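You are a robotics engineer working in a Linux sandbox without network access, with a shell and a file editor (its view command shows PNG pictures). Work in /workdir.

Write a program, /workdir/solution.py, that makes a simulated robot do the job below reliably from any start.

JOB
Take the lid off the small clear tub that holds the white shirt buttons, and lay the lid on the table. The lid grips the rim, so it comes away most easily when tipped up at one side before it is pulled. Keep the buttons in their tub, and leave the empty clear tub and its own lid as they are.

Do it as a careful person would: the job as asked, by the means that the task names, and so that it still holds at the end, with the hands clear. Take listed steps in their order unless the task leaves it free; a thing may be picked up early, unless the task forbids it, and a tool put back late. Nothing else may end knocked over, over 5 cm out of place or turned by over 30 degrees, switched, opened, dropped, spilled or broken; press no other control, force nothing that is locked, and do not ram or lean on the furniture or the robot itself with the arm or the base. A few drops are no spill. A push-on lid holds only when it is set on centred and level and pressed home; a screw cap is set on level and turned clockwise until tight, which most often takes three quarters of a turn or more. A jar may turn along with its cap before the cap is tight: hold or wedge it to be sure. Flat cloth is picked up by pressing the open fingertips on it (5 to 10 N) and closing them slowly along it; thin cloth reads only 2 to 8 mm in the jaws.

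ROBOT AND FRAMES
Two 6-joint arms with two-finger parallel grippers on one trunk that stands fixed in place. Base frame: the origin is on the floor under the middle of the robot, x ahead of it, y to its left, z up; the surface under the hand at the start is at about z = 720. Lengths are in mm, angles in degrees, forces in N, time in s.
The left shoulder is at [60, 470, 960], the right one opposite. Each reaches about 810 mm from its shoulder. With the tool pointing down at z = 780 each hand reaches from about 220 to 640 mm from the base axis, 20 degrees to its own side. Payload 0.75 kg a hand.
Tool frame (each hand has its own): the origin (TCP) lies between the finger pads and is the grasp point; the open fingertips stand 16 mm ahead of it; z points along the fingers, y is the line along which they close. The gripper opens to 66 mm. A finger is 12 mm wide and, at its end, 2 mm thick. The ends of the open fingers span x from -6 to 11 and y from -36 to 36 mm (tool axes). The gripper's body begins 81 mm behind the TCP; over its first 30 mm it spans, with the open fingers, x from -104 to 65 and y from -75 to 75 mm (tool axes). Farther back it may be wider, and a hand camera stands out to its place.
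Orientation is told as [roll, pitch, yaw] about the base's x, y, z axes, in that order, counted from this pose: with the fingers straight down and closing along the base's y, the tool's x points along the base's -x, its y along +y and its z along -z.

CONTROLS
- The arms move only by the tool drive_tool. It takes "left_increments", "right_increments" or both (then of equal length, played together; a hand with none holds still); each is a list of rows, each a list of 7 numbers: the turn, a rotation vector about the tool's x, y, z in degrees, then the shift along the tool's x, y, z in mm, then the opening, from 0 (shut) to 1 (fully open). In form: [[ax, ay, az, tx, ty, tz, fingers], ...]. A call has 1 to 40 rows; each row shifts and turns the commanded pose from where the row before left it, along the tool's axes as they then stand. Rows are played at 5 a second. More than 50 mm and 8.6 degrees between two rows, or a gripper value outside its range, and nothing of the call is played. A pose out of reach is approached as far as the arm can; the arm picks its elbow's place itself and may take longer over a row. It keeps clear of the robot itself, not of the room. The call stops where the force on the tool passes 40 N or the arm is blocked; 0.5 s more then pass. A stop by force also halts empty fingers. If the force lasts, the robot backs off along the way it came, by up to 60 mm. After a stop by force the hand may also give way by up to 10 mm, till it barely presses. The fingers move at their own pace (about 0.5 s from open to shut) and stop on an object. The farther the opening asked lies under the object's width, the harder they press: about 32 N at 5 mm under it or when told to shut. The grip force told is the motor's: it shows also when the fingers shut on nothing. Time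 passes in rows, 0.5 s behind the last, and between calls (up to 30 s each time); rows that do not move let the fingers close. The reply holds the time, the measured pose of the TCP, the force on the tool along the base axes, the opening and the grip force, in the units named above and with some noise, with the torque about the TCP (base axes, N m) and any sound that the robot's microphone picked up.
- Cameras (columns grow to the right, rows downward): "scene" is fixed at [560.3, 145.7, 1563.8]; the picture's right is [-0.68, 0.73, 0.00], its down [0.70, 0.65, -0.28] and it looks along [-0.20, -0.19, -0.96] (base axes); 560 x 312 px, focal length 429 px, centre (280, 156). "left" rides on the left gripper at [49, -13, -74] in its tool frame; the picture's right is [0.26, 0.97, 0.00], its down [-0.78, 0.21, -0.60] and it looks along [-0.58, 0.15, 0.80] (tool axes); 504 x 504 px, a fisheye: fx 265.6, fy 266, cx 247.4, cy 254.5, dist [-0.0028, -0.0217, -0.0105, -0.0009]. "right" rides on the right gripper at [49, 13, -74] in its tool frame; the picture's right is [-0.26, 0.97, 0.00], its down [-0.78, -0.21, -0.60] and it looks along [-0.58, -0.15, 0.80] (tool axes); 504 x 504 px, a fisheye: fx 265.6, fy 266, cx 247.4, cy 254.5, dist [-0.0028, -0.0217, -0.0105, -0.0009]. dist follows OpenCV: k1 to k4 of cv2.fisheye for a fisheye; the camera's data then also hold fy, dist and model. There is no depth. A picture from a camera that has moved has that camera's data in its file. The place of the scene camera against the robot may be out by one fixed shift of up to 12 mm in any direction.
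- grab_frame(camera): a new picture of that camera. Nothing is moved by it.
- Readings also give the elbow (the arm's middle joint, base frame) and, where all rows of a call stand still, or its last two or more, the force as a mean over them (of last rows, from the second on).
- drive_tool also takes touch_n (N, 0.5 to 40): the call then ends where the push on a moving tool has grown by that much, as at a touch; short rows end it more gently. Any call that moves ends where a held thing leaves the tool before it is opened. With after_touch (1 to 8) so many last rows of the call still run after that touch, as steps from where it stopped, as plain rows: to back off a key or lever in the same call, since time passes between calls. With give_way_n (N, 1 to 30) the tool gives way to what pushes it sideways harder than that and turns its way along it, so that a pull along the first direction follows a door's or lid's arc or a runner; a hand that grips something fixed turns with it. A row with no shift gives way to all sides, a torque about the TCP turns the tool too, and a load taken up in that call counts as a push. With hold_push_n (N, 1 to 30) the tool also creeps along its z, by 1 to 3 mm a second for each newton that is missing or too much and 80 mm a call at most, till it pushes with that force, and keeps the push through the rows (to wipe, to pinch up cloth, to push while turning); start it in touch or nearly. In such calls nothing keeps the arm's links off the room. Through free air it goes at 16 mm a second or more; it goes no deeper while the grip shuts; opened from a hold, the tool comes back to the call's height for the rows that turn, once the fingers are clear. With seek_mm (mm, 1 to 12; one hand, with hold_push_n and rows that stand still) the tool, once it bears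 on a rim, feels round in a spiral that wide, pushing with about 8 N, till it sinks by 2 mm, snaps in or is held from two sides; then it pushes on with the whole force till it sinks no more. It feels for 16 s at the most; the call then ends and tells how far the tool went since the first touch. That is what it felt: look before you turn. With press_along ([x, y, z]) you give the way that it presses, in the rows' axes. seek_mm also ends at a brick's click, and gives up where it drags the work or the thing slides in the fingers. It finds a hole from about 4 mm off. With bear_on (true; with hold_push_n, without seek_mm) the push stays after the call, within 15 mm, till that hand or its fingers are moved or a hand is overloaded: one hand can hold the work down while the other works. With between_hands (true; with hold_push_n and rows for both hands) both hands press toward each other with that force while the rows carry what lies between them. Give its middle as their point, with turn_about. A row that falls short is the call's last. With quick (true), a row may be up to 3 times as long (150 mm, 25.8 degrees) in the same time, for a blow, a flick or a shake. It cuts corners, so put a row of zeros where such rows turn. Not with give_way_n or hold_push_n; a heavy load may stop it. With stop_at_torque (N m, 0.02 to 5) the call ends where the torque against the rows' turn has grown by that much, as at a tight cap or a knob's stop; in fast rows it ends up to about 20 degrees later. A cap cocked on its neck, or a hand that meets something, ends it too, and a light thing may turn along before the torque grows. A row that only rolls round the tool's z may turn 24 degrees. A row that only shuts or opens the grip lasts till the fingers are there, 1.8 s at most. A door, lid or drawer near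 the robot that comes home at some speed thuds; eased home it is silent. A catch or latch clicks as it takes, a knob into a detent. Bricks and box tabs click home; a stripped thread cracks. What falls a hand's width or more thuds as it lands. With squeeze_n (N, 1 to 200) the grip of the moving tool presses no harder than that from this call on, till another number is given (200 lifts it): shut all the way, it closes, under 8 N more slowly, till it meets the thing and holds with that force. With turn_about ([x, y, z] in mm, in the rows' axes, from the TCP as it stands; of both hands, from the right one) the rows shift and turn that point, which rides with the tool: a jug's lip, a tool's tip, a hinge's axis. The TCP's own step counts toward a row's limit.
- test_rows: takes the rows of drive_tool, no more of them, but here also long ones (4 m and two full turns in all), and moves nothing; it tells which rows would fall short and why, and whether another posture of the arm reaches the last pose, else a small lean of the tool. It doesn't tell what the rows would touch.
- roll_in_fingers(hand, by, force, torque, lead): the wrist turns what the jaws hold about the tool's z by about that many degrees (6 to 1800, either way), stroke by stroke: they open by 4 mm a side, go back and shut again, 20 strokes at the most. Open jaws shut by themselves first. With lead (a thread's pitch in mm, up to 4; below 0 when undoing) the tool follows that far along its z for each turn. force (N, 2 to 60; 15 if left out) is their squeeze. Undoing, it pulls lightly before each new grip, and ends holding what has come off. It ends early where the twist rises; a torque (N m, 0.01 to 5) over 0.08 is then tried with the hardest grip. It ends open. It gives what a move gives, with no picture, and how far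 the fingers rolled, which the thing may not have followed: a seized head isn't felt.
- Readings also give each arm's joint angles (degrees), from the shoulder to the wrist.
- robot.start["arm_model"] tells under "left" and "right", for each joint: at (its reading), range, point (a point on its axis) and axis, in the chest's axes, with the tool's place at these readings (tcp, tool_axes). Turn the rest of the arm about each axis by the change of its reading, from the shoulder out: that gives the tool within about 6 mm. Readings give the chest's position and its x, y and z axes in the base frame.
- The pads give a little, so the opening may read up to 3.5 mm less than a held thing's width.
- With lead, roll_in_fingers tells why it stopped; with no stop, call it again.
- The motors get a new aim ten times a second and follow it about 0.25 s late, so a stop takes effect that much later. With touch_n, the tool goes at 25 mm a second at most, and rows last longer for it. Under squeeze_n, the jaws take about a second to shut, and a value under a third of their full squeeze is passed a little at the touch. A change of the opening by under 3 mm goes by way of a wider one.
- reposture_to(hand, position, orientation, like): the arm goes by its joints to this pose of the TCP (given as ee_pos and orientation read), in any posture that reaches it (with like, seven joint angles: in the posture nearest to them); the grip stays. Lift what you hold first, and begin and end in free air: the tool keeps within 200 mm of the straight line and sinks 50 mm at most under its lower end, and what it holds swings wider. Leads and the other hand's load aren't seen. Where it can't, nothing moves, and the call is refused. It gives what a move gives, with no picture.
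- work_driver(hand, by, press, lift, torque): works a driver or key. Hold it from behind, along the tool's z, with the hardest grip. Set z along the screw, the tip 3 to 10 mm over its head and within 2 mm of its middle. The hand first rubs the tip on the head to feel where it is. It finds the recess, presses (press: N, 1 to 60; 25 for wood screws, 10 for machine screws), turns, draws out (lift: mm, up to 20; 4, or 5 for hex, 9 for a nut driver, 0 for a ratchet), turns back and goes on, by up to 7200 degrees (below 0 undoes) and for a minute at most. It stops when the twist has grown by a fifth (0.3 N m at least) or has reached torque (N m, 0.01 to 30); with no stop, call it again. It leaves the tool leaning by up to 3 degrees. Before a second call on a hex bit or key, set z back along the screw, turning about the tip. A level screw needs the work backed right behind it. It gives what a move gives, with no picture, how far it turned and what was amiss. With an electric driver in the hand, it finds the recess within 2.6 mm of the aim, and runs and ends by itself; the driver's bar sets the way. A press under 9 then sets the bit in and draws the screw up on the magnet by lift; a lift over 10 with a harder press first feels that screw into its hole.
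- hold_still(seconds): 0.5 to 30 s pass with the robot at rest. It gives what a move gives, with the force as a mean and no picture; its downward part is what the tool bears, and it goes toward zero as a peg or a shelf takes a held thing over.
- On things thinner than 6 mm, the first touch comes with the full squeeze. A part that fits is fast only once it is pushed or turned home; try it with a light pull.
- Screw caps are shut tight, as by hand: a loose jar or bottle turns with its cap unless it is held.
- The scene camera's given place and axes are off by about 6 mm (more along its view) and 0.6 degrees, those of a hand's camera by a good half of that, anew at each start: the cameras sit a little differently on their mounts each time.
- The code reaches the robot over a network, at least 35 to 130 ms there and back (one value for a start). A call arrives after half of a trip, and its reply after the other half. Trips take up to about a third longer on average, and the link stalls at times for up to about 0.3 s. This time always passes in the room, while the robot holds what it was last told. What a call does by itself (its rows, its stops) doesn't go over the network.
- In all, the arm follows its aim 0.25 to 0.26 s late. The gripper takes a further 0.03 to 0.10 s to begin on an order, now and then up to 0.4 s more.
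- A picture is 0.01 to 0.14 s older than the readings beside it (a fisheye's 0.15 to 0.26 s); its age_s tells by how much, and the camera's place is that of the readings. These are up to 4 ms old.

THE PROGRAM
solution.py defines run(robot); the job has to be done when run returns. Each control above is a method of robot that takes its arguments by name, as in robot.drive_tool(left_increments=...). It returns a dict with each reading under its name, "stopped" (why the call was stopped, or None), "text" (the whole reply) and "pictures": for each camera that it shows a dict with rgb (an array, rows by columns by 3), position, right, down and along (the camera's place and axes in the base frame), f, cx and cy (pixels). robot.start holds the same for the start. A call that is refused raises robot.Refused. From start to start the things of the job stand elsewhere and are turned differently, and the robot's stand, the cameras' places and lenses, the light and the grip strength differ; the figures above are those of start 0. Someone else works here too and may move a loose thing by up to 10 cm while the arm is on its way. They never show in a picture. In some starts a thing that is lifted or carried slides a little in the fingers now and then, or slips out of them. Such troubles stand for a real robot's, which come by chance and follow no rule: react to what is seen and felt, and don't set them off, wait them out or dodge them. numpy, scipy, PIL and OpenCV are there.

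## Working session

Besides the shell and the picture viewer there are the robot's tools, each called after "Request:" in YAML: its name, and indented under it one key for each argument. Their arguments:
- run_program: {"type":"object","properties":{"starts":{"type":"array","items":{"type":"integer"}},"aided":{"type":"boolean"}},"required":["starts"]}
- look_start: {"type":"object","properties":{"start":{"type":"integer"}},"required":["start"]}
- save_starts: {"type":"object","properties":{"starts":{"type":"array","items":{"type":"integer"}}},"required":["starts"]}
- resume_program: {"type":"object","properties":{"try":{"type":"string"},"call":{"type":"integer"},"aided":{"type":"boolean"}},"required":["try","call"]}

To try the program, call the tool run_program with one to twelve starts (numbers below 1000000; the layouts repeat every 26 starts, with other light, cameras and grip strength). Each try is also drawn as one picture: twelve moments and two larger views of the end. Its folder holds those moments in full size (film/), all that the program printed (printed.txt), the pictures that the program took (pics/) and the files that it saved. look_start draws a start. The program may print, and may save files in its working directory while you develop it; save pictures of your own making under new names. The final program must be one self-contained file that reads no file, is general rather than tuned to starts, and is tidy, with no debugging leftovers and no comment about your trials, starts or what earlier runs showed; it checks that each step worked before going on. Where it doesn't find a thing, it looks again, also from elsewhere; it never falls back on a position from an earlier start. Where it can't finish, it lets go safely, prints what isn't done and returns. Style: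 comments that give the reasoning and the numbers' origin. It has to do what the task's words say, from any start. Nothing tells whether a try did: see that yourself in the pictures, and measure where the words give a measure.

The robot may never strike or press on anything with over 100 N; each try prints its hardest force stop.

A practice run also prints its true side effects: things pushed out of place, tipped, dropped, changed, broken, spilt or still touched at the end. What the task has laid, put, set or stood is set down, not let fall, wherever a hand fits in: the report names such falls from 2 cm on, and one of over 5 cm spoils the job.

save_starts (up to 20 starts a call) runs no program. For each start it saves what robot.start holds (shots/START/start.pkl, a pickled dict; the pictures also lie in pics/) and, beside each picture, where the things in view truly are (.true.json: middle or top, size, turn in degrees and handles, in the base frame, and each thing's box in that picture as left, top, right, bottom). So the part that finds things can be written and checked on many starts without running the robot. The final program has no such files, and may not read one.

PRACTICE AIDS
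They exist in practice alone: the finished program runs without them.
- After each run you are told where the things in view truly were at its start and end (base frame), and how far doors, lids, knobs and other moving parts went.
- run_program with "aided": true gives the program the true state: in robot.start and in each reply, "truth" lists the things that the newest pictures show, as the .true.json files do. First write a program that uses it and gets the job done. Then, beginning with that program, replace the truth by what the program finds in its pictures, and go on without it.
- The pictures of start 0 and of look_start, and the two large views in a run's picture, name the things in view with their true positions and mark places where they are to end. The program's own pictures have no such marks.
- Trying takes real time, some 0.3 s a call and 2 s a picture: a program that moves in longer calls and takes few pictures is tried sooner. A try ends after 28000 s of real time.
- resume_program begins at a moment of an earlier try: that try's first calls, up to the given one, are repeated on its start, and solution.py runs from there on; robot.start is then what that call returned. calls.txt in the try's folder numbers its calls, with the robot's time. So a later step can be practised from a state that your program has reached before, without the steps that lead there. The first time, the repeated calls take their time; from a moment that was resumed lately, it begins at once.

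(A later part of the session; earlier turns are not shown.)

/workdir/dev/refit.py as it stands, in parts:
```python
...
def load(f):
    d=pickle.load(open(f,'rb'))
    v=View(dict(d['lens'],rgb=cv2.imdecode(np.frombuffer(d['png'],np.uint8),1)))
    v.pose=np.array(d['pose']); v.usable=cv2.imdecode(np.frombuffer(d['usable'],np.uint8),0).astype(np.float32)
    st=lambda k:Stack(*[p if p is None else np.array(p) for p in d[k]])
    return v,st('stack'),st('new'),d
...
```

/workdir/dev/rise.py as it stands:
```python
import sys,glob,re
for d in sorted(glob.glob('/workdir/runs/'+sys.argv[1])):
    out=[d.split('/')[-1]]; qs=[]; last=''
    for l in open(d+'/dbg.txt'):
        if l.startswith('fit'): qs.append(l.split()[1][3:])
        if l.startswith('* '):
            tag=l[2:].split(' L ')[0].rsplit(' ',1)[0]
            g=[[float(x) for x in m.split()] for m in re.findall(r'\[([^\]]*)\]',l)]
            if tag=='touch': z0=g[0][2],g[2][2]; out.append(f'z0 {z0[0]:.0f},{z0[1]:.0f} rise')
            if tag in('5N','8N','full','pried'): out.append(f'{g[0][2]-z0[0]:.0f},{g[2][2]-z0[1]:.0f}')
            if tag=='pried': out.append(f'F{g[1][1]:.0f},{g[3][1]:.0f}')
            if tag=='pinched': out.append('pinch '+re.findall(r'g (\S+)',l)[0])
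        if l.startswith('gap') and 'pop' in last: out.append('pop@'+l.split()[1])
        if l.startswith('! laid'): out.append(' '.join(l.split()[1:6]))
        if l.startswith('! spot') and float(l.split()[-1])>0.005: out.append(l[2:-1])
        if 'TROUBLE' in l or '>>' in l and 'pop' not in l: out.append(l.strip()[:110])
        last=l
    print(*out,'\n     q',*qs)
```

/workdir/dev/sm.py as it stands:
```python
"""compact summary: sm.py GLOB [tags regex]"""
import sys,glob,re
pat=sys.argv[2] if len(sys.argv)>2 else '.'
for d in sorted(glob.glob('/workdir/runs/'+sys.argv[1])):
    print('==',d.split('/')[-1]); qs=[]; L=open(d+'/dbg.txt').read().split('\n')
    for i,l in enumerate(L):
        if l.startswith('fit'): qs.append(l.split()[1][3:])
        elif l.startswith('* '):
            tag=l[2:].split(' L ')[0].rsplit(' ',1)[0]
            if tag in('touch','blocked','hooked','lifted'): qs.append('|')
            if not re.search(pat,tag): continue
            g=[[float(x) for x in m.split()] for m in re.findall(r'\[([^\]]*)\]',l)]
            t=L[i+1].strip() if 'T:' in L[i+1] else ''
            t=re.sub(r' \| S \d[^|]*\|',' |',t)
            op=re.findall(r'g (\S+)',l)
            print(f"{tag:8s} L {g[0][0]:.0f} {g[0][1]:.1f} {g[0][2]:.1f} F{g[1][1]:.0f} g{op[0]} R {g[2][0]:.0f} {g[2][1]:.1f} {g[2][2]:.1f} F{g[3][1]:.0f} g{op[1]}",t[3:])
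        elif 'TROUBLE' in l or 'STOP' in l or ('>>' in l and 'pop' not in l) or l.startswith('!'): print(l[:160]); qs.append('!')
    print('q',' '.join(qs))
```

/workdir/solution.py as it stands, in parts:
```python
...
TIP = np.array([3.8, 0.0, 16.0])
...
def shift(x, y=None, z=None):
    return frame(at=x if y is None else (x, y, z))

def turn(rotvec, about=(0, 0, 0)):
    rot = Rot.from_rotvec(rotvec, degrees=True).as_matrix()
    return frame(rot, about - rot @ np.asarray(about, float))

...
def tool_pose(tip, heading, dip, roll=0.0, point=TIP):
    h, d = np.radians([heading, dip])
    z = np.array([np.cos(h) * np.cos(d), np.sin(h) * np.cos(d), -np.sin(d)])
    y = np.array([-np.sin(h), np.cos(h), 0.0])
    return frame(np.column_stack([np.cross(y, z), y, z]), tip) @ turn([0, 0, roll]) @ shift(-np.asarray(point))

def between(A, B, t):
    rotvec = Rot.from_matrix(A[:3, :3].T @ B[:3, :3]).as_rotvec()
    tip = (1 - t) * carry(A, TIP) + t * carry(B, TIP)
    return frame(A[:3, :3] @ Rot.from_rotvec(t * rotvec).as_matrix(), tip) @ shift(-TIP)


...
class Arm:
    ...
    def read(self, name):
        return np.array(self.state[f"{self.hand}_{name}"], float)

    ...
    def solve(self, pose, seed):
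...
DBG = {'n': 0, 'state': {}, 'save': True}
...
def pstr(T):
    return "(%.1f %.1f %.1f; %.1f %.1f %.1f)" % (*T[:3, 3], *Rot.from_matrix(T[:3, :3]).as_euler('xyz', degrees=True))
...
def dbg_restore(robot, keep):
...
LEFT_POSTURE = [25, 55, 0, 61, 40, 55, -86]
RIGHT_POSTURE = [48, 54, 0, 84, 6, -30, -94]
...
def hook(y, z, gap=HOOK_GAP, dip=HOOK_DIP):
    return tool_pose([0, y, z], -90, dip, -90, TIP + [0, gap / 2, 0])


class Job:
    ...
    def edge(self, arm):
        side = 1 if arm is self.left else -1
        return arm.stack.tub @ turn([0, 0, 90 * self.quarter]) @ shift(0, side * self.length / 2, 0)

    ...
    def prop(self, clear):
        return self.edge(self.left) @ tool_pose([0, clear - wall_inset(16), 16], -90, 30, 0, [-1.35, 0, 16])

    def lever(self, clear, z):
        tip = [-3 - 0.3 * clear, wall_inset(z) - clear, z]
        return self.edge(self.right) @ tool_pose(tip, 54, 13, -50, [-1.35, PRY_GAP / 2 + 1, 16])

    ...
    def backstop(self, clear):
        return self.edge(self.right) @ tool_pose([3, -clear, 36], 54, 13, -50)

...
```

Request:
run_program:
  starts: [131,132,133,134,135,136]
  aided: true

```text
start 131: the program ran to its end; ended at 159 s after 96 calls; force stops 0; side effects: none; picture: runs/032_start131/film.png
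truly, at the start (base frame, mm): shirt button tub middle [560.0, 79.0, 782.0], turned 0.0 degrees; white table top [570.0, 165.0, 720.0], turned -90.0 degrees; shirt button tub lid middle [560.0, 79.0, 801.0], turned 0.0 degrees; 11 mm shirt button middle [548.0, 98.0, 766.0], turned -6.0 degrees; 11 mm shirt button middle [562.0, 97.0, 766.0], turned 50.0 degrees; 11 mm shirt button middle [557.0, 64.0, 766.0], turned 74.0 degrees; sorting tub lid middle [590.0, 80.0, 758.0], turned -90.0 degrees; sorting tub middle [590.0, 80.0, 740.0], turned -90.0 degrees; 15 mm domed button middle [486.0, 411.0, 727.0], turned -26.0 degrees; 12.5 mm flower button middle [506.0, 403.0, 730.0], turned 52.0 degrees; 15 mm flower button middle [496.0, 410.0, 726.0], turned 81.0 degrees; 15 mm domed button middle [499.0, 412.0, 729.0], turned 84.0 degrees; 12.5 mm button middle [512.0, 404.0, 726.0], turned 176.0 degrees; 12.5 mm button middle [508.0, 415.0, 730.0], turned -54.0 degrees; 10 mm button middle [526.0, 405.0, 731.0], turned -140.0 degrees; 15 mm button middle [498.0, 424.0, 730.0], turned 48.0 degrees
truly, at the end (base frame, mm): shirt button tub middle [562.0, 71.0, 782.0], turned 2.0 degrees; white table top [570.0, 165.0, 720.0], turned -90.0 degrees; shirt button tub lid middle [427.0, 89.0, 723.0], turned 4.0 degrees; 11 mm shirt button middle [549.0, 88.0, 766.0], turned -3.0 degrees; 11 mm shirt button middle [549.0, 72.0, 766.0], turned -5.0 degrees; 11 mm shirt button middle [563.0, 88.0, 766.0], turned 53.0 degrees; 11 mm shirt button middle [563.0, 68.0, 766.0], turned 60.0 degrees; 11 mm shirt button middle [578.0, 85.0, 766.0], turned 84.0 degrees; 11 mm shirt button middle [559.0, 54.0, 766.0], turned 77.0 degrees; 11 mm shirt button middle [576.0,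 70.0, 766.0], turned 43.0 degrees; 11 mm shirt button middle [572.0, 54.0, 766.0], turned 42.0 degrees; sorting tub lid middle [590.0, 80.0, 758.0], turned -90.0 degrees; sorting tub middle [590.0, 80.0, 740.0], turned -90.0 degrees; 15 mm domed button middle [486.0, 411.0, 727.0], turned -26.0 degrees; 12.5 mm flower button middle [506.0, 403.0, 730.0], turned 52.0 degrees; 15 mm flower button middle [496.0, 410.0, 726.0], turned 81.0 degrees
truly, parts that move: scale tare button slides from 0 (shut) to 2 (open) mm: -0 at the start, -0 to -0 on the way, -0 at the end

start 132: the program ran to its end; ended at 233 s after 133 calls; force stops 0; side effects: none; picture: runs/032_start132/film.png
truly, at the start (base frame, mm): shirt button tub middle [560.0, 29.0, 782.0], turned 0.0 degrees; white table top [570.0, 115.0, 720.0], turned -90.0 degrees; shirt button tub lid middle [560.0, 29.0, 801.0], turned 0.0 degrees; scale tare button middle [455.0, -370.0, 739.0], slid to -0.0 (shut 0.0, open 2.0); scale middle [538.0, -310.0, 729.0], turned -87.0 degrees; 11 mm shirt button middle [548.0, 48.0, 766.0], turned -6.0 degrees; 15 mm domed button middle [486.0, 361.0, 727.0], turned -26.0 degrees; 12.5 mm flower button middle [506.0, 353.0, 730.0], turned 52.0 degrees; 15 mm flower button middle [496.0, 360.0, 726.0], turned 81.0 degrees; 15 mm domed button middle [499.0, 362.0, 729.0], turned 84.0 degrees; 15 mm button middle [498.0, 374.0, 730.0], turned 48.0 degrees; 10 mm button middle [486.0, 380.0, 728.0], turned -159.0 degrees; 12.5 mm button middle [508.0, 365.0, 730.0], turned -54.0 degrees; 12.5 mm button middle [512.0, 354.0, 726.0], turned 176.0 degrees; 10 mm button middle [526.0, 355.0, 731.0], turned -140.0 degrees; sorting tub lid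 middle [590.0, 30.0, 758.0], turned -90.0 degrees
truly, at the end (base frame, mm): shirt button tub middle [561.0, 26.0, 782.0], turned -2.0 degrees; white table top [570.0, 115.0, 720.0], turned -90.0 degrees; shirt button tub lid middle [423.0, 54.0, 723.0], turned -1.0 degrees; 11 mm shirt button middle [545.0, 9.0, 766.0], turned -6.0 degrees; scale tare button middle [455.0, -370.0, 739.0], slid to -0.0 (shut 0.0, open 2.0); scale middle [538.0, -310.0, 729.0], turned -87.0 degrees; 11 mm shirt button middle [558.0, 9.0, 766.0], turned 73.0 degrees; 11 mm shirt button middle [549.0, 28.0, 766.0], turned -9.0 degrees; 15 mm domed button middle [486.0, 361.0, 727.0], turned -26.0 degrees; 11 mm shirt button middle [573.0, 7.0, 766.0], turned 39.0 degrees; 12.5 mm flower button middle [506.0, 353.0, 730.0], turned 52.0 degrees; 11 mm shirt button middle [562.0, 23.0, 766.0], turned 56.0 degrees; 15 mm flower button middle [496.0, 360.0, 726.0], turned 81.0 degrees; 15 mm domed button middle [499.0, 362.0, 729.0], turned 84.0 degrees; 11 mm shirt button middle [550.0, 44.0, 766.0], turned -7.0 degrees; 15 mm button middle [498.0, 374.0, 730.0], turned 48.0 degrees
truly, parts that move: scale tare button slides from 0 (shut) to 2 (open) mm: -0 at the start, -0 to -0 on the way, -0 at the end

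start 133: the program ran to its end; ended at 161 s after 95 calls; force stops 0; side effects: none; picture: runs/032_start133/film.png
truly, at the start (base frame, mm): shirt button tub middle [560.0, 79.0, 782.0], turned 0.0 degrees; white table top [570.0, 165.0, 720.0], turned -90.0 degrees; shirt button tub lid middle [560.0, 79.0, 801.0], turned 0.0 degrees; 12.5 mm flower button middle [506.0, 403.0, 730.0], turned 52.0 degrees; 15 mm domed button middle [486.0, 411.0, 727.0], turned -26.0 degrees; 15 mm domed button middle [499.0, 412.0, 729.0], turned 84.0 degrees; 12.5 mm button middle [508.0, 415.0, 730.0], turned -54.0 degrees; 15 mm button middle [498.0, 424.0, 730.0], turned 48.0 degrees; 11 mm shirt button middle [544.0, 63.0, 766.0], turned -4.0 degrees; 12.5 mm button middle [520.0, 416.0, 728.0], turned -97.0 degrees; 10 mm button middle [486.0, 430.0, 728.0], turned -159.0 degrees; 15 mm flower button middle [515.0, 426.0, 730.0], turned 102.0 degrees; mixed button tub middle [543.0, 433.0, 745.0], turned -93.0 degrees; 15 mm flower button middle [519.0, 437.0, 733.0], turned -81.0 degrees; 12.5 mm flower button middle [486.0, 442.0, 728.0], turned -63.0 degrees; 12.5 mm flower button middle [495.0, 440.0, 726.0], turned 36.0 degrees
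truly, at the end (base frame, mm): shirt button tub middle [564.0, 83.0, 782.0], turned -1.0 degrees; white table top [570.0, 165.0, 720.0], turned -90.0 degrees; 11 mm shirt button middle [554.0, 95.0, 766.0], turned -5.0 degrees; shirt button tub lid middle [422.0, 100.0, 723.0], turned 0.0 degrees; 15 mm domed button middle [486.0, 411.0, 727.0], turned -26.0 degrees; 11 mm shirt button middle [568.0, 94.0, 766.0], turned 51.0 degrees; 11 mm shirt button middle [553.0, 80.0, 766.0], turned -10.0 degrees; 11 mm shirt button middle [582.0, 91.0, 766.0], turned 81.0 degrees; 11 mm shirt button middle [566.0, 74.0, 766.0], turned 58.0 degrees; 11 mm shirt button middle [549.0, 62.0, 766.0], turned -3.0 degrees; 11 mm shirt button middle [579.0, 76.0, 766.0], turned 42.0 degrees; mixed button tub middle [543.0, 433.0, 745.0], turned -93.0 degrees; 11 mm shirt button middle [562.0, 62.0, 766.0], turned 74.0 degrees; sorting tub lid middle [590.0, 80.0, 758.0], turned -90.0 degrees; 11 mm shirt button middle [577.0, 59.0, 766.0], turned 40.0 degrees; mixed button tub lid middle [547.0, 437.0, 723.0], turned -93.0 degrees
truly, parts that move: scale tare button slides from 0 (shut) to 2 (open) mm: -0 at the start, -0 to -0 on the way, -0 at the end; third left notions cabinet drawer slides from 0 (shut) to 125 (open) mm: 0 at the start, 0 to 0 on the way, 0 at the end

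start 134: the program ran to its end; ended at 151 s after 95 calls; force stops 0; side effects: none; picture: runs/032_start134/film.png
truly, at the start (base frame, mm): shirt button tub middle [560.0, 79.0, 782.0], turned 0.0 degrees; white table top [570.0, 165.0, 720.0], turned -90.0 degrees; scale middle [425.0, -260.0, 729.0], turned -87.0 degrees; scale tare button middle [342.0, -319.0, 739.0], slid to -0.0 (shut 0.0, open 2.0); shirt button tub lid middle [560.0, 79.0, 801.0], turned 0.0 degrees; sorting tub lid middle [590.0, 80.0, 758.0], turned -90.0 degrees; thread spool middle [275.0, -410.0, 741.0], turned -90.0 degrees; sorting tub middle [590.0, 80.0, 740.0], turned -90.0 degrees; 15 mm domed button middle [486.0, 411.0, 727.0], turned -26.0 degrees; thread spool middle [290.0, -470.0, 741.0], turned -90.0 degrees; 15 mm domed button middle [499.0, 412.0, 729.0], turned 84.0 degrees; 12.5 mm button middle [508.0, 415.0, 730.0], turned -54.0 degrees; 15 mm button middle [498.0, 424.0, 730.0], turned 48.0 degrees; 12.5 mm domed button middle [540.0, 405.0, 734.0], turned -161.0 degrees; 15 mm flower button middle [515.0, 426.0, 730.0], turned 102.0 degrees; 15 mm domed button middle [547.0, 408.0, 732.0], turned 43.0 degrees
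truly, at the end (base frame, mm): shirt button tub middle [567.0, 72.0, 782.0], turned -1.0 degrees; white table top [570.0, 165.0, 720.0], turned -90.0 degrees; scale middle [425.0, -260.0, 729.0], turned -87.0 degrees; scale tare button middle [342.0, -319.0, 739.0], slid to -0.0 (shut 0.0, open 2.0); 11 mm shirt button middle [552.0, 55.0, 766.0], turned -4.0 degrees; 11 mm shirt button middle [565.0, 55.0, 766.0], turned 74.0 degrees; shirt button tub lid middle [430.0, 117.0, 723.0], turned -4.0 degrees; 11 mm shirt button middle [580.0, 53.0, 766.0], turned 41.0 degrees; 11 mm shirt button middle [555.0, 74.0, 766.0], turned -8.0 degrees; 11 mm shirt button middle [568.0, 69.0, 766.0], turned 57.0 degrees; 11 mm shirt button middle [556.0, 90.0, 766.0], turned -6.0 degrees; 11 mm shirt button middle [581.0, 71.0, 766.0], turned 41.0 degrees; 11 mm shirt button middle [570.0, 89.0, 766.0], turned 50.0 degrees; thread spool middle [275.0, -410.0, 741.0], turned -90.0 degrees; 11 mm shirt button middle [584.0, 85.0, 766.0], turned 81.0 degrees; sorting tub lid middle [590.0, 80.0, 758.0], turned -90.0 degrees
truly, parts that move: scale tare button slides from 0 (shut) to 2 (open) mm: -0 at the start, -0 to -0 on the way, -0 at the end

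start 135: the program ran to its end; ended at 155 s after 96 calls; force stops 0; side effects: none; picture: runs/032_start135/film.png
truly, at the start (base frame, mm): shirt button tub middle [560.0, 29.0, 782.0], turned 0.0 degrees; white table top [570.0, 115.0, 720.0], turned -90.0 degrees; shirt button tub lid middle [560.0, 29.0, 801.0], turned 0.0 degrees; 15 mm domed button middle [485.0, 361.0, 727.0], turned -26.0 degrees; 12.5 mm flower button middle [505.0, 353.0, 730.0], turned 52.0 degrees; 15 mm domed button middle [499.0, 363.0, 729.0], turned 84.0 degrees; 15 mm button middle [498.0, 374.0, 730.0], turned 48.0 degrees; 10 mm button middle [486.0, 380.0, 728.0], turned -159.0 degrees; 12.5 mm button middle [508.0, 365.0, 730.0], turned -53.0 degrees; 12.5 mm flower button middle [486.0, 392.0, 728.0], turned -63.0 degrees; 15 mm flower button middle [515.0, 376.0, 730.0], turned 102.0 degrees; 12.5 mm button middle [520.0, 366.0, 728.0], turned -97.0 degrees; 12.5 mm domed button middle [540.0, 355.0, 734.0], turned -161.0 degrees; 11 mm shirt button middle [576.0, 44.0, 766.0], turned 82.0 degrees; 12.5 mm flower button middle [495.0, 390.0, 726.0], turned 36.0 degrees; 15 mm flower button middle [531.0, 373.0, 731.0], turned -61.0 degrees
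truly, at the end (base frame, mm): shirt button tub middle [560.0, 24.0, 782.0], turned -2.0 degrees; white table top [570.0, 115.0, 720.0], turned -90.0 degrees; shirt button tub lid middle [423.0, 61.0, 723.0], turned -2.0 degrees; 15 mm domed button middle [485.0, 361.0, 727.0], turned -26.0 degrees; 11 mm shirt button middle [549.0, 42.0, 766.0], turned -8.0 degrees; 15 mm flower button middle [495.0, 360.0, 726.0], turned 81.0 degrees; 15 mm domed button middle [499.0, 363.0, 729.0], turned 84.0 degrees; 11 mm shirt button middle [544.0, 8.0, 766.0], turned -6.0 degrees; 15 mm button middle [498.0, 374.0, 730.0], turned 48.0 degrees; 10 mm button middle [486.0, 380.0, 728.0], turned -159.0 degrees; 12.5 mm button middle [508.0, 365.0, 730.0], turned -53.0 degrees; 11 mm shirt button middle [547.0, 27.0, 766.0], turned -10.0 degrees; 11 mm shirt button middle [563.0, 41.0, 766.0], turned 48.0 degrees; 12.5 mm flower button middle [486.0, 392.0, 728.0], turned -63.0 degrees; 11 mm shirt button middle [557.0, 8.0, 766.0], turned 72.0 degrees; 12.5 mm button middle [520.0, 366.0, 728.0], turned -97.0 degrees
truly, parts that move: scale tare button slides from 0 (shut) to 2 (open) mm: -0 at the start, -0 to -0 on the way, -0 at the end

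start 136: the program ran to its end; ended at 154 s after 94 calls; force stops 0; side effects: none; picture: runs/032_start136/film.png
truly, at the start (base frame, mm): shirt button tub middle [560.0, 79.0, 782.0], turned 0.0 degrees; white table top [570.0, 165.0, 720.0], turned -90.0 degrees; shirt button tub lid middle [560.0, 79.0, 801.0], turned 0.0 degrees; 11 mm shirt button middle [562.0, 97.0, 766.0], turned 50.0 degrees; scale tare button middle [487.0, -261.0, 739.0], slid to -0.0 (shut 0.0, open 2.0); 11 mm shirt button middle [557.0, 64.0, 766.0], turned 74.0 degrees; 11 mm shirt button middle [573.0, 79.0, 766.0], turned 41.0 degrees; 15 mm domed button middle [486.0, 411.0, 727.0], turned -26.0 degrees; 12.5 mm flower button middle [506.0, 403.0, 730.0], turned 52.0 degrees; 15 mm flower button middle [496.0, 410.0, 726.0], turned 81.0 degrees; 15 mm domed button middle [499.0, 412.0, 729.0], turned 84.0 degrees; 12.5 mm button middle [512.0, 404.0, 726.0], turned 176.0 degrees; 12.5 mm button middle [508.0, 415.0, 730.0], turned -54.0 degrees; 15 mm button middle [498.0, 424.0, 730.0], turned 48.0 degrees; 10 mm button middle [486.0, 430.0, 728.0], turned -159.0 degrees; 10 mm button middle [526.0, 405.0, 731.0], turned -140.0 degrees
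truly, at the end (base frame, mm): shirt button tub middle [564.0, 72.0, 782.0], turned -1.0 degrees; white table top [570.0, 165.0, 720.0], turned -90.0 degrees; shirt button tub lid middle [426.0, 107.0, 723.0], turned -1.0 degrees; 11 mm shirt button middle [553.0, 90.0, 766.0], turned -6.0 degrees; 11 mm shirt button middle [552.0, 75.0, 766.0], turned -8.0 degrees; 11 mm shirt button middle [566.0, 89.0, 766.0], turned 49.0 degrees; scale tare button middle [487.0, -261.0, 739.0], slid to -0.0 (shut 0.0, open 2.0); 11 mm shirt button middle [549.0, 56.0, 766.0], turned -5.0 degrees; 15 mm domed button middle [486.0, 411.0, 727.0], turned -26.0 degrees; 11 mm shirt button middle [565.0, 70.0, 766.0], turned 57.0 degrees; 12.5 mm flower button middle [506.0, 403.0, 730.0], turned 52.0 degrees; 15 mm flower button middle [496.0, 410.0, 726.0], turned 81.0 degrees; 15 mm domed button middle [499.0, 412.0, 729.0], turned 84.0 degrees; 11 mm shirt button middle [581.0, 86.0, 766.0], turned 81.0 degrees; 11 mm shirt button middle [562.0, 56.0, 766.0], turned 74.0 degrees; 12.5 mm button middle [512.0, 404.0, 726.0], turned 176.0 degrees
truly, parts that move: scale tare button slides from 0 (shut) to 2 (open) mm: -0 at the start, -0 to -0 on the way, -0 at the end
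```

```bash
cd /workdir; python3 dev/rise.py '032*' | cut -c1-220; python3 dev/sm.py '032*' 'full|nudged|hooked|narrow' | grep -v '^q\|spot' | sed 's/| S lid.*//' | cut -c1-170
```

```text
032_start131 z0 16,16 rise 8,6 15,14 17,17 pop@20 17,13 F11,-14 pinch 1.8 laid 0.38 (13.4 -48.5 8.1; 
     q 38 26 49 33 33 37 35 30 35 36 46 49 35
032_start132 z0 16,19 rise 6,4 14,9 15,10 pop@16 15,6 F12,-13 TROUBLE the left hand cannot reach where it is needed pinch 2.3 laid 0.48 (-1.5 -39.1 -2.9; 
     q 39 21 48 36 36 37 37 39 34 36 46 44 39 21 45 35 37 34 33 46 47 35
032_start133 z0 16,21 rise 10,5 14,11 14,14 pop@16 15,8 F14,-12 pinch 3.1 laid 0.43 (6.8 -39.3 4.3; 
     q 40 21 42 35 38 34 36 38 36 36 42 45 31
032_start134 z0 17,14 rise 6,6 14,11 18,14 pop@20 19,9 F13,-15 pinch 1.9 laid 0.37 (-9.6 -37.2 -6.4; 
     q 39 24 44 34 38 36 33 38 36 33 42 44 32
032_start135 z0 19,16 rise 3,4 11,11 11,12 pop@16 11,8 F12,-13 pinch 2.0 laid 0.43 (-5.3 -32.9 -4.0; 
     q 43 25 47 32 39 40 36 35 36 35 48 45 30
032_start136 z0 18,18 rise 7,5 12,12 13,14 pop@16 14,10 F14,-16 pinch 2.2 laid 0.45 (-1.0 -34.2 -0.1; 
     q 45 25 50 30 39 40 31 29 34 39 48 40 32
== 032_start131
full     L 21 52.5 32.5 F10 g34.6 R 4 -46.7 33.2 F-17 g8.4 tub 564 83 798 y1 t3 | lid 563 83 816 y1 t3 
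nudged   L 17 81.5 37.7 F-2 g33.9 R -4 -55.1 33.8 F-14 g12.2 
hooked   L 3 51.0 55.8 F-6 g30.1 R -3 -68.2 36.0 F1 g12.2 tub 562 70 782 y3 t0 | lid 562 69 809 y5 t9 
! jam 0.1
narrow   L 6 15.2 69.3 F6 g10.8 R -3 -67.9 36.4 F1 g12.2 tub 562 70 782 y3 t0 | lid 564 64 816 y3 t18 
! laid 0.38 (13.4 -48.5 8.1; -0.6 -1.3 0.7) tub 562 71 782 y2 t0 | lid 427 89 723 y4 t0 | S 590 80 740 y-90 t0 
== 032_start132
full     L 19 53.7 31.7 F9 g34.2 R -3 -45.7 29.3 F-10 g7.5 tub 560 32 795 y-2 t2 | lid 560 31 814 y-2 t2 
nudged   L 20 85.0 37.0 F-5 g33.9 R -3 -55.5 34.0 F-10 g11.9 tub 561 29 782 y-2 t0 | lid 561 29 802 y0 t0 
TROUBLE the left hand cannot reach where it is needed
nudged   L 29 90.4 26.2 F0 g66.1 R -3 -55.6 34.5 F-9 g11.6 tub 561 30 782 y-2 t0 | lid 561 31 802 y-1 t0 
hooked   L 5 50.5 57.5 F-8 g29.9 R -3 -67.7 36.9 F1 g11.6 tub 561 26 782 y-2 t0 | lid 561 25 811 y0 t11 
! jam 0.7
narrow   L 5 15.7 68.8 F8 g10.7 R -3 -67.6 37.5 F2 g11.6 tub 561 26 782 y-2 t0 | lid 561 18 819 y0 t21 
! laid 0.48 (-1.5 -39.1 -2.9; 1.9 0.9 0.3) tub 561 26 782 y-2 t0 | lid 423 54 723 y-1 t0 | S 590 30 740 y-90 t0 
== 032_start133
full     L 21 55.4 30.0 F11 g34.2 R 1 -46.4 35.2 F-12 g7.6 tub 564 83 795 y0 t2 | lid 564 83 814 y0 t2 
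nudged   L 22 87.1 37.7 F-4 g33.9 R -4 -55.3 34.8 F-14 g12.0 tub 564 86 782 y-2 t0 | lid 564 87 802 y-1 t0 
hooked   L 5 52.3 55.4 F-6 g30.0 R -4 -66.7 35.8 F0 g12.0 tub 564 83 782 y-1 t0 | lid 564 82 809 y-1 t9 
! jam 0.6
narrow   L 7 16.7 72.1 F2 g10.9 R -4 -66.7 36.5 F2 g12.0 tub 564 83 782 y-1 t0 | lid 565 68 815 y-2 t21 
! laid 0.43 (6.8 -39.3 4.3; 0.8 -1.8 1.3) tub 564 83 782 y-1 t0 | lid 422 100 723 y0 t0 | S 590 80 740 y-90 t0 
== 032_start134
full     L 22 52.9 34.6 F12 g34.1 R -0 -44.7 28.4 F-21 g7.7 tub 565 83 796 y-1 t1 | lid 565 83 815 y-1 t1 
nudged   L 24 84.4 44.6 F-3 g34.1 R -4 -54.2 35.3 F-12 g12.0 tub 567 78 782 y-1 t0 | lid 567 79 802 y1 t0 
hooked   L 6 52.1 56.0 F-6 g30.0 R -3 -67.3 38.3 F2 g12.0 tub 567 72 782 y-1 t0 | lid 568 71 810 y1 t10 
! jam -0.4
narrow   L 4 15.4 68.1 F4 g11.0 R -3 -67.3 38.3 F1 g12.0 tub 567 72 782 y-1 t0 | lid 568 65 820 y0 t22 
! laid 0.37 (-9.6 -37.2 -6.4; 0.6 1.4 -3.1) tub 567 72 782 y-1 t0 | lid 430 117 723 y-4 t0 | S 590 80 740 y-90 t0 
== 032_start135
full     L 19 57.4 29.5 F10 g34.1 R -3 -43.7 28.2 F-14 g7.3 tub 560 34 793 y-1 t2 | lid 560 34 811 y-1 t2 
nudged   L 19 88.9 35.5 F-4 g34.1 R -4 -55.8 34.7 F-10 g11.9 tub 560 30 782 y-2 t0 | lid 560 31 802 y0 t1 
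hooked   L 4 53.1 55.3 F-6 g29.9 R -1 -66.7 39.7 F-1 g11.9 tub 560 24 782 y-2 t0 | lid 559 23 811 y0 t11 
! jam -1.0
narrow   L 6 16.5 71.3 F10 g11.4 R -1 -66.7 40.0 F-0 g11.7 tub 560 24 782 y-2 t0 | lid 561 18 821 y-2 t23 
! laid 0.43 (-5.3 -32.9 -4.0; 1.1 0.8 -0.4) tub 560 24 782 y-2 t0 | lid 423 61 723 y-2 t0 | S 590 31 740 y-90 t0 
== 032_start136
full     L 23 53.7 30.9 F13 g34.2 R 3 -47.3 31.9 F-16 g6.7 tub 565 82 795 y0 t2 | lid 565 83 814 y0 t2 
nudged   L 25 84.9 36.7 F-2 g33.9 R -4 -55.1 33.2 F-12 g11.5 
hooked   L 4 51.4 54.5 F-2 g30.0 R -2 -67.6 39.0 F0 g11.5 tub 564 72 782 y-1 t0 | lid 564 70 810 y1 t10 
! jam 0.6
narrow   L 6 17.2 69.9 F6 g10.9 R -2 -67.6 39.5 F0 g11.5 tub 564 72 782 y-1 t0 | lid 565 64 819 y0 t22 
! laid 0.45 (-1.0 -34.2 -0.1; 1.6 -0.2 0.5) tub 564 72 782 y-1 t0 | lid 426 107 723 y-1 t0 | S 590 80 740 y-90 t0 
```

```bash
cd /workdir; grep -n -B12 -A2 TROUBLE runs/032_start132/dbg.txt | cut -c1-200; cat > /tmp/reach.py <<'E'
import sys,glob,pickle; sys.path.insert(0,'/workdir')
import solution as S, numpy as np, builtins
S.DBG['save']=False
from solution import *
print=builtins.print
for d in sorted(glob.glob('/workdir/runs/032_start13[125]')):
    st=pickle.load(open(sorted(glob.glob('/workdir/shots/*/start.pkl'))[0],'rb'))
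    keeps=sorted(glob.glob(d+'/s_*.txt'),key=lambda f:float(f.split('s_')[-1][:-4]))
    keep=eval(open(keeps[-1]).read())
    class R: start=st
    job=dbg_restore(R,keep); L=job.left
    print(d, L.limits.tolist(), pstr(job.edge(L)))
    q=np.array(LEFT_POSTURE,float); q=L.solve(job.prop(10),q)[0]; print('prop',q)
    last=job.prop(10)
    e=job.edge(L); sp=shift(-140,10,-42)@e
    for name,P in [('view',e@hook(40,55,dip=25)),('18',e@hook(18,27)),('-6',e@hook(-6,28)),('57',e@hook(-6,57)),('tip',e@hook(-42,69,dip=8)),('95',e@hook(-42,95,6,8)),('140',sp@hook(-44,140,6)),('58',sp@hook(-44,58,6,30)),('out',sp@hook(25,9,50,58))]:
        for t in np.linspace(0,1,12): q,m=L.solve(between(last,P,t),q)
        last=P; print(name,q,round(m,2))
E
python3 /tmp/reach.py
```

```text
36-      T: tub 561 29 782 y-2 t0 | lid 561 29 802 y0 t0 | S 590 30 740 y-90 t0 | S lid 590 30 758 y-90 t0
37-   settle right [-1.5  0.2 -2.8] 0.4
38-   settle right [ 1.  -0.1  1.1] 0.3
39-* blocked 85.0 L [ 19.8  85.3  38.  -14.1  85.8  37.8] F [ 9. -4. -7.] g 33.9 0.2 R [ -2.4 -67.5  36.2   5.  -70.4  45.1] F [ 1.  1. -1.] g 11.9 0.0
40-! spot -140 10 0.0
41-fit15 q0.46 (556.8 26.5 763.4; -1.2 0.3 -5.3) in lo (1.1 -28.8 42.0; 0.0 0.0 87.2) lid (-0.7 0.5 39.5; 0.5 -0.3 2.8)
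42-      T: tub 561 29 782 y-2 t0 | lid 561 30 802 y0 t0 | S 590 30 740 y-90 t0 | S lid 590 30 758 y-90 t0
43-   settle left [-1.8 -0.2 -0.3] 0.5
44-   settle left [-1.   0.1 -1.4] 0.2
45-fit16 q0.44 (558.4 25.0 765.0; -1.8 -1.0 -5.2) in lo (3.2 -28.7 42.0; 0.0 0.0 87.4) lid (-0.0 3.0 40.1; 0.5 0.3 2.7)
46-   settle left [ 0.9  0.2 -1.1] 0.5
47-   settle left [ 1.1 -0.4 -0.1] 0.2
48:TROUBLE the left hand cannot reach where it is needed
49-fit17 q0.39 (553.6 27.4 757.3; 0.2 1.2 -4.0) in lo (2.1 -30.6 42.0; 0.0 0.0 89.0) lid (-0.1 -2.0 37.9; 0.2 0.5 0.3)
50-fit18 q0.21 (584.5 33.0 717.6; 0.8 3.8 -90.8) in lo (24.5 7.7 42.0; 0.0 0.0 -88.2) lid (-1.7 -1.6 37.5; -1.2 -0.5 -0.2)
/workdir/runs/032_start131 [[-175.0, 175.0], [-104.0, 70.0], [0.0, 0.0], [2.0, 178.0], [-175.0, 175.0], [-105.0, 126.0], [-175.0, 175.0]] (551.5 126.5 747.0; 2.6 -2.8 0.5)
prop [  18.2   56.6    0.    74.5   75.    54.8 -123.7]
view [ 14.1  50.1   0.   79.3  76.6  61.2 -35.1] 0.0
18 [ 14.   60.7   0.   74.1  90.   69.1 -45.8] 0.0
-6 [ 16.6  61.7   0.   71.7  91.3  67.2 -44.3] 0.01
57 [ 16.8  57.4   0.   74.1  90.6  67.  -42.3] 0.01
tip [ 20.2  59.7   0.   70.   95.3  67.1 -41.7] 0.02
95 [ 20.1  57.6   0.   71.2  94.9  67.  -40.7] 0.0
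140 [ 27.   38.5   0.  110.7 107.2  63.3 -62.6] 0.0
58 [ 30.   43.    0.  106.7  99.4  46.3 -57.2] 0.0
out [ 33.2  38.6   0.  105.1  55.4  28.  -15.2] 0.0
/workdir/runs/032_start132 [[-175.0, 175.0], [-104.0, 70.0], [0.0, 0.0], [2.0, 178.0], [-175.0, 175.0], [-105.0, 126.0], [-175.0, 175.0]] (561.3 84.1 763.3; -2.2 -0.7 -3.9)
prop [  20.5   63.5    0.    59.1   73.3   62.  -115.1]
view [ 16.3  57.5   0.   64.   76.   68.  -27.1] 0.0
18 [ 16.9  68.    0.   58.1  89.6  73.7 -35.6] 0.0
-6 [ 19.3  68.9   0.   55.5  90.5  71.7 -33.9] 0.01
57 [ 19.2  64.6   0.   58.4  90.   71.8 -32.4] 0.01
tip [ 22.4  66.9   0.   53.6  94.5  71.1 -31.1] 0.0
95 [ 22.2  64.8   0.   55.1  94.2  71.2 -30.4] 0.0
140 [ 28.4  42.2   0.  100.8 104.2  67.5 -54.5] 0.0
58 [ 31.5  46.3   0.   96.9  93.9  51.6 -48.4] 0.0
out [ 34.   42.    0.   95.5  54.5  36.3 -13.6] 0.0
/workdir/runs/032_start135 [[-175.0, 175.0], [-104.0, 70.0], [0.0, 0.0], [2.0, 178.0], [-175.0, 175.0], [-105.0, 126.0], [-175.0, 175.0]] (566.8 84.5 767.1; -1.5 1.0 -1.6)
prop [  20.5   63.     0.    58.8   72.7   60.9 -111.6]
view [ 16.3  57.    0.   63.7  75.7  66.6 -23.7] 0.0
18 [ 16.9  66.8   0.   59.2  90.2  71.8 -33.6] 0.0
-6 [ 19.3  68.    0.   56.1  90.9  69.8 -31.7] 0.01
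57 [ 19.2  63.9   0.   58.4  90.2  69.8 -29.8] 0.01
tip [ 22.4  66.6   0.   53.   94.6  68.9 -28.4] 0.0
95 [ 22.2  64.6   0.   54.3  94.2  69.1 -27.5] 0.0
140 [ 28.4  41.9   0.   99.9 104.8  65.5 -51.5] 0.0
58 [ 31.3  46.    0.   95.9  93.2  50.3 -44.4] 0.0
out [33.7 42.2  0.  93.8 51.6 37.5 -8. ] 0.0
```

```bash
cd /workdir; cat > /tmp/reach.py <<'E'
import sys,glob,pickle,re; sys.path.insert(0,'/workdir')
import solution as S, numpy as np, builtins
S.DBG['save']=False
from solution import *
print=builtins.print
st=pickle.load(open(sorted(glob.glob('/workdir/shots/*/start.pkl'))[0],'rb'))
rows=[];rr=[]
for d in sorted(glob.glob('/workdir/runs/0[23][267]_start*')):
    if d.split('/')[-1][:3] not in('026','027','032'): continue
    keeps=sorted(glob.glob(d+'/s_*.txt'),key=lambda f:float(f.split('s_')[-1][:-4]))
    keep=eval(open(keeps[-1]).read())
    class R: start=st
    job=dbg_restore(R,keep); L=job.left
    e=job.edge(L); out=[]
    for dip,sk in ((12,0),(15,0),(12,8),(12,-8),(15,6),(15,-6)):
        q,m=L.solve(e@hook(-6,28,dip=dip)@turn([0,sk,0],TIP),[19,65,0,56,90,70,-33]); out.append(q[1])
    rows.append(out)
    Rr=job.right
    qs=[Rr.solve(P,RIGHT_POSTURE)[0] for P in (job.lever(0,15),job.backstop(1.5),job.edge(Rr) @ tool_pose([-50, -35, 65], 50, 22, -90))]+[L.solve(job.prop(0),LEFT_POSTURE)[0]]
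    rr.append(qs)
rows=np.array(rows); print(rows.min(0),rows.max(0)); rr=np.array(rr); print(Rr.limits.T); print(rr.min(0)); print(rr.max(0))
E
python3 /tmp/reach.py
```

```text
[61.7 60.3 66.8 58.  63.9 57.3] [68.9 67.4 70.  63.5 70.  63.3]
[[-175. -104.    0.    2. -175. -105. -175.]
 [ 175.   70.    0.  178.  175.  126.  175.]]
[[  34.4   57.     0.    71.7  -32.1  -47.   -39. ]
 [  33.8   53.5    0.    74.5  -33.2  -46.5  -38. ]
 [  36.5   38.3    0.    95.3  -21.2  -40.1  -87.4]
 [  15.2   57.2    0.    57.3   68.6   54.2 -123.1]]
[[  43.6   63.8    0.    86.9  -12.6  -33.5  -31.3]
 [  43.2   60.2    0.    89.5  -13.8  -32.8  -30.2]
 [  46.9   44.6    0.   108.3   -0.4  -25.8  -75.2]
 [  23.5   64.1    0.    73.3   78.3   62.  -110.3]]
```

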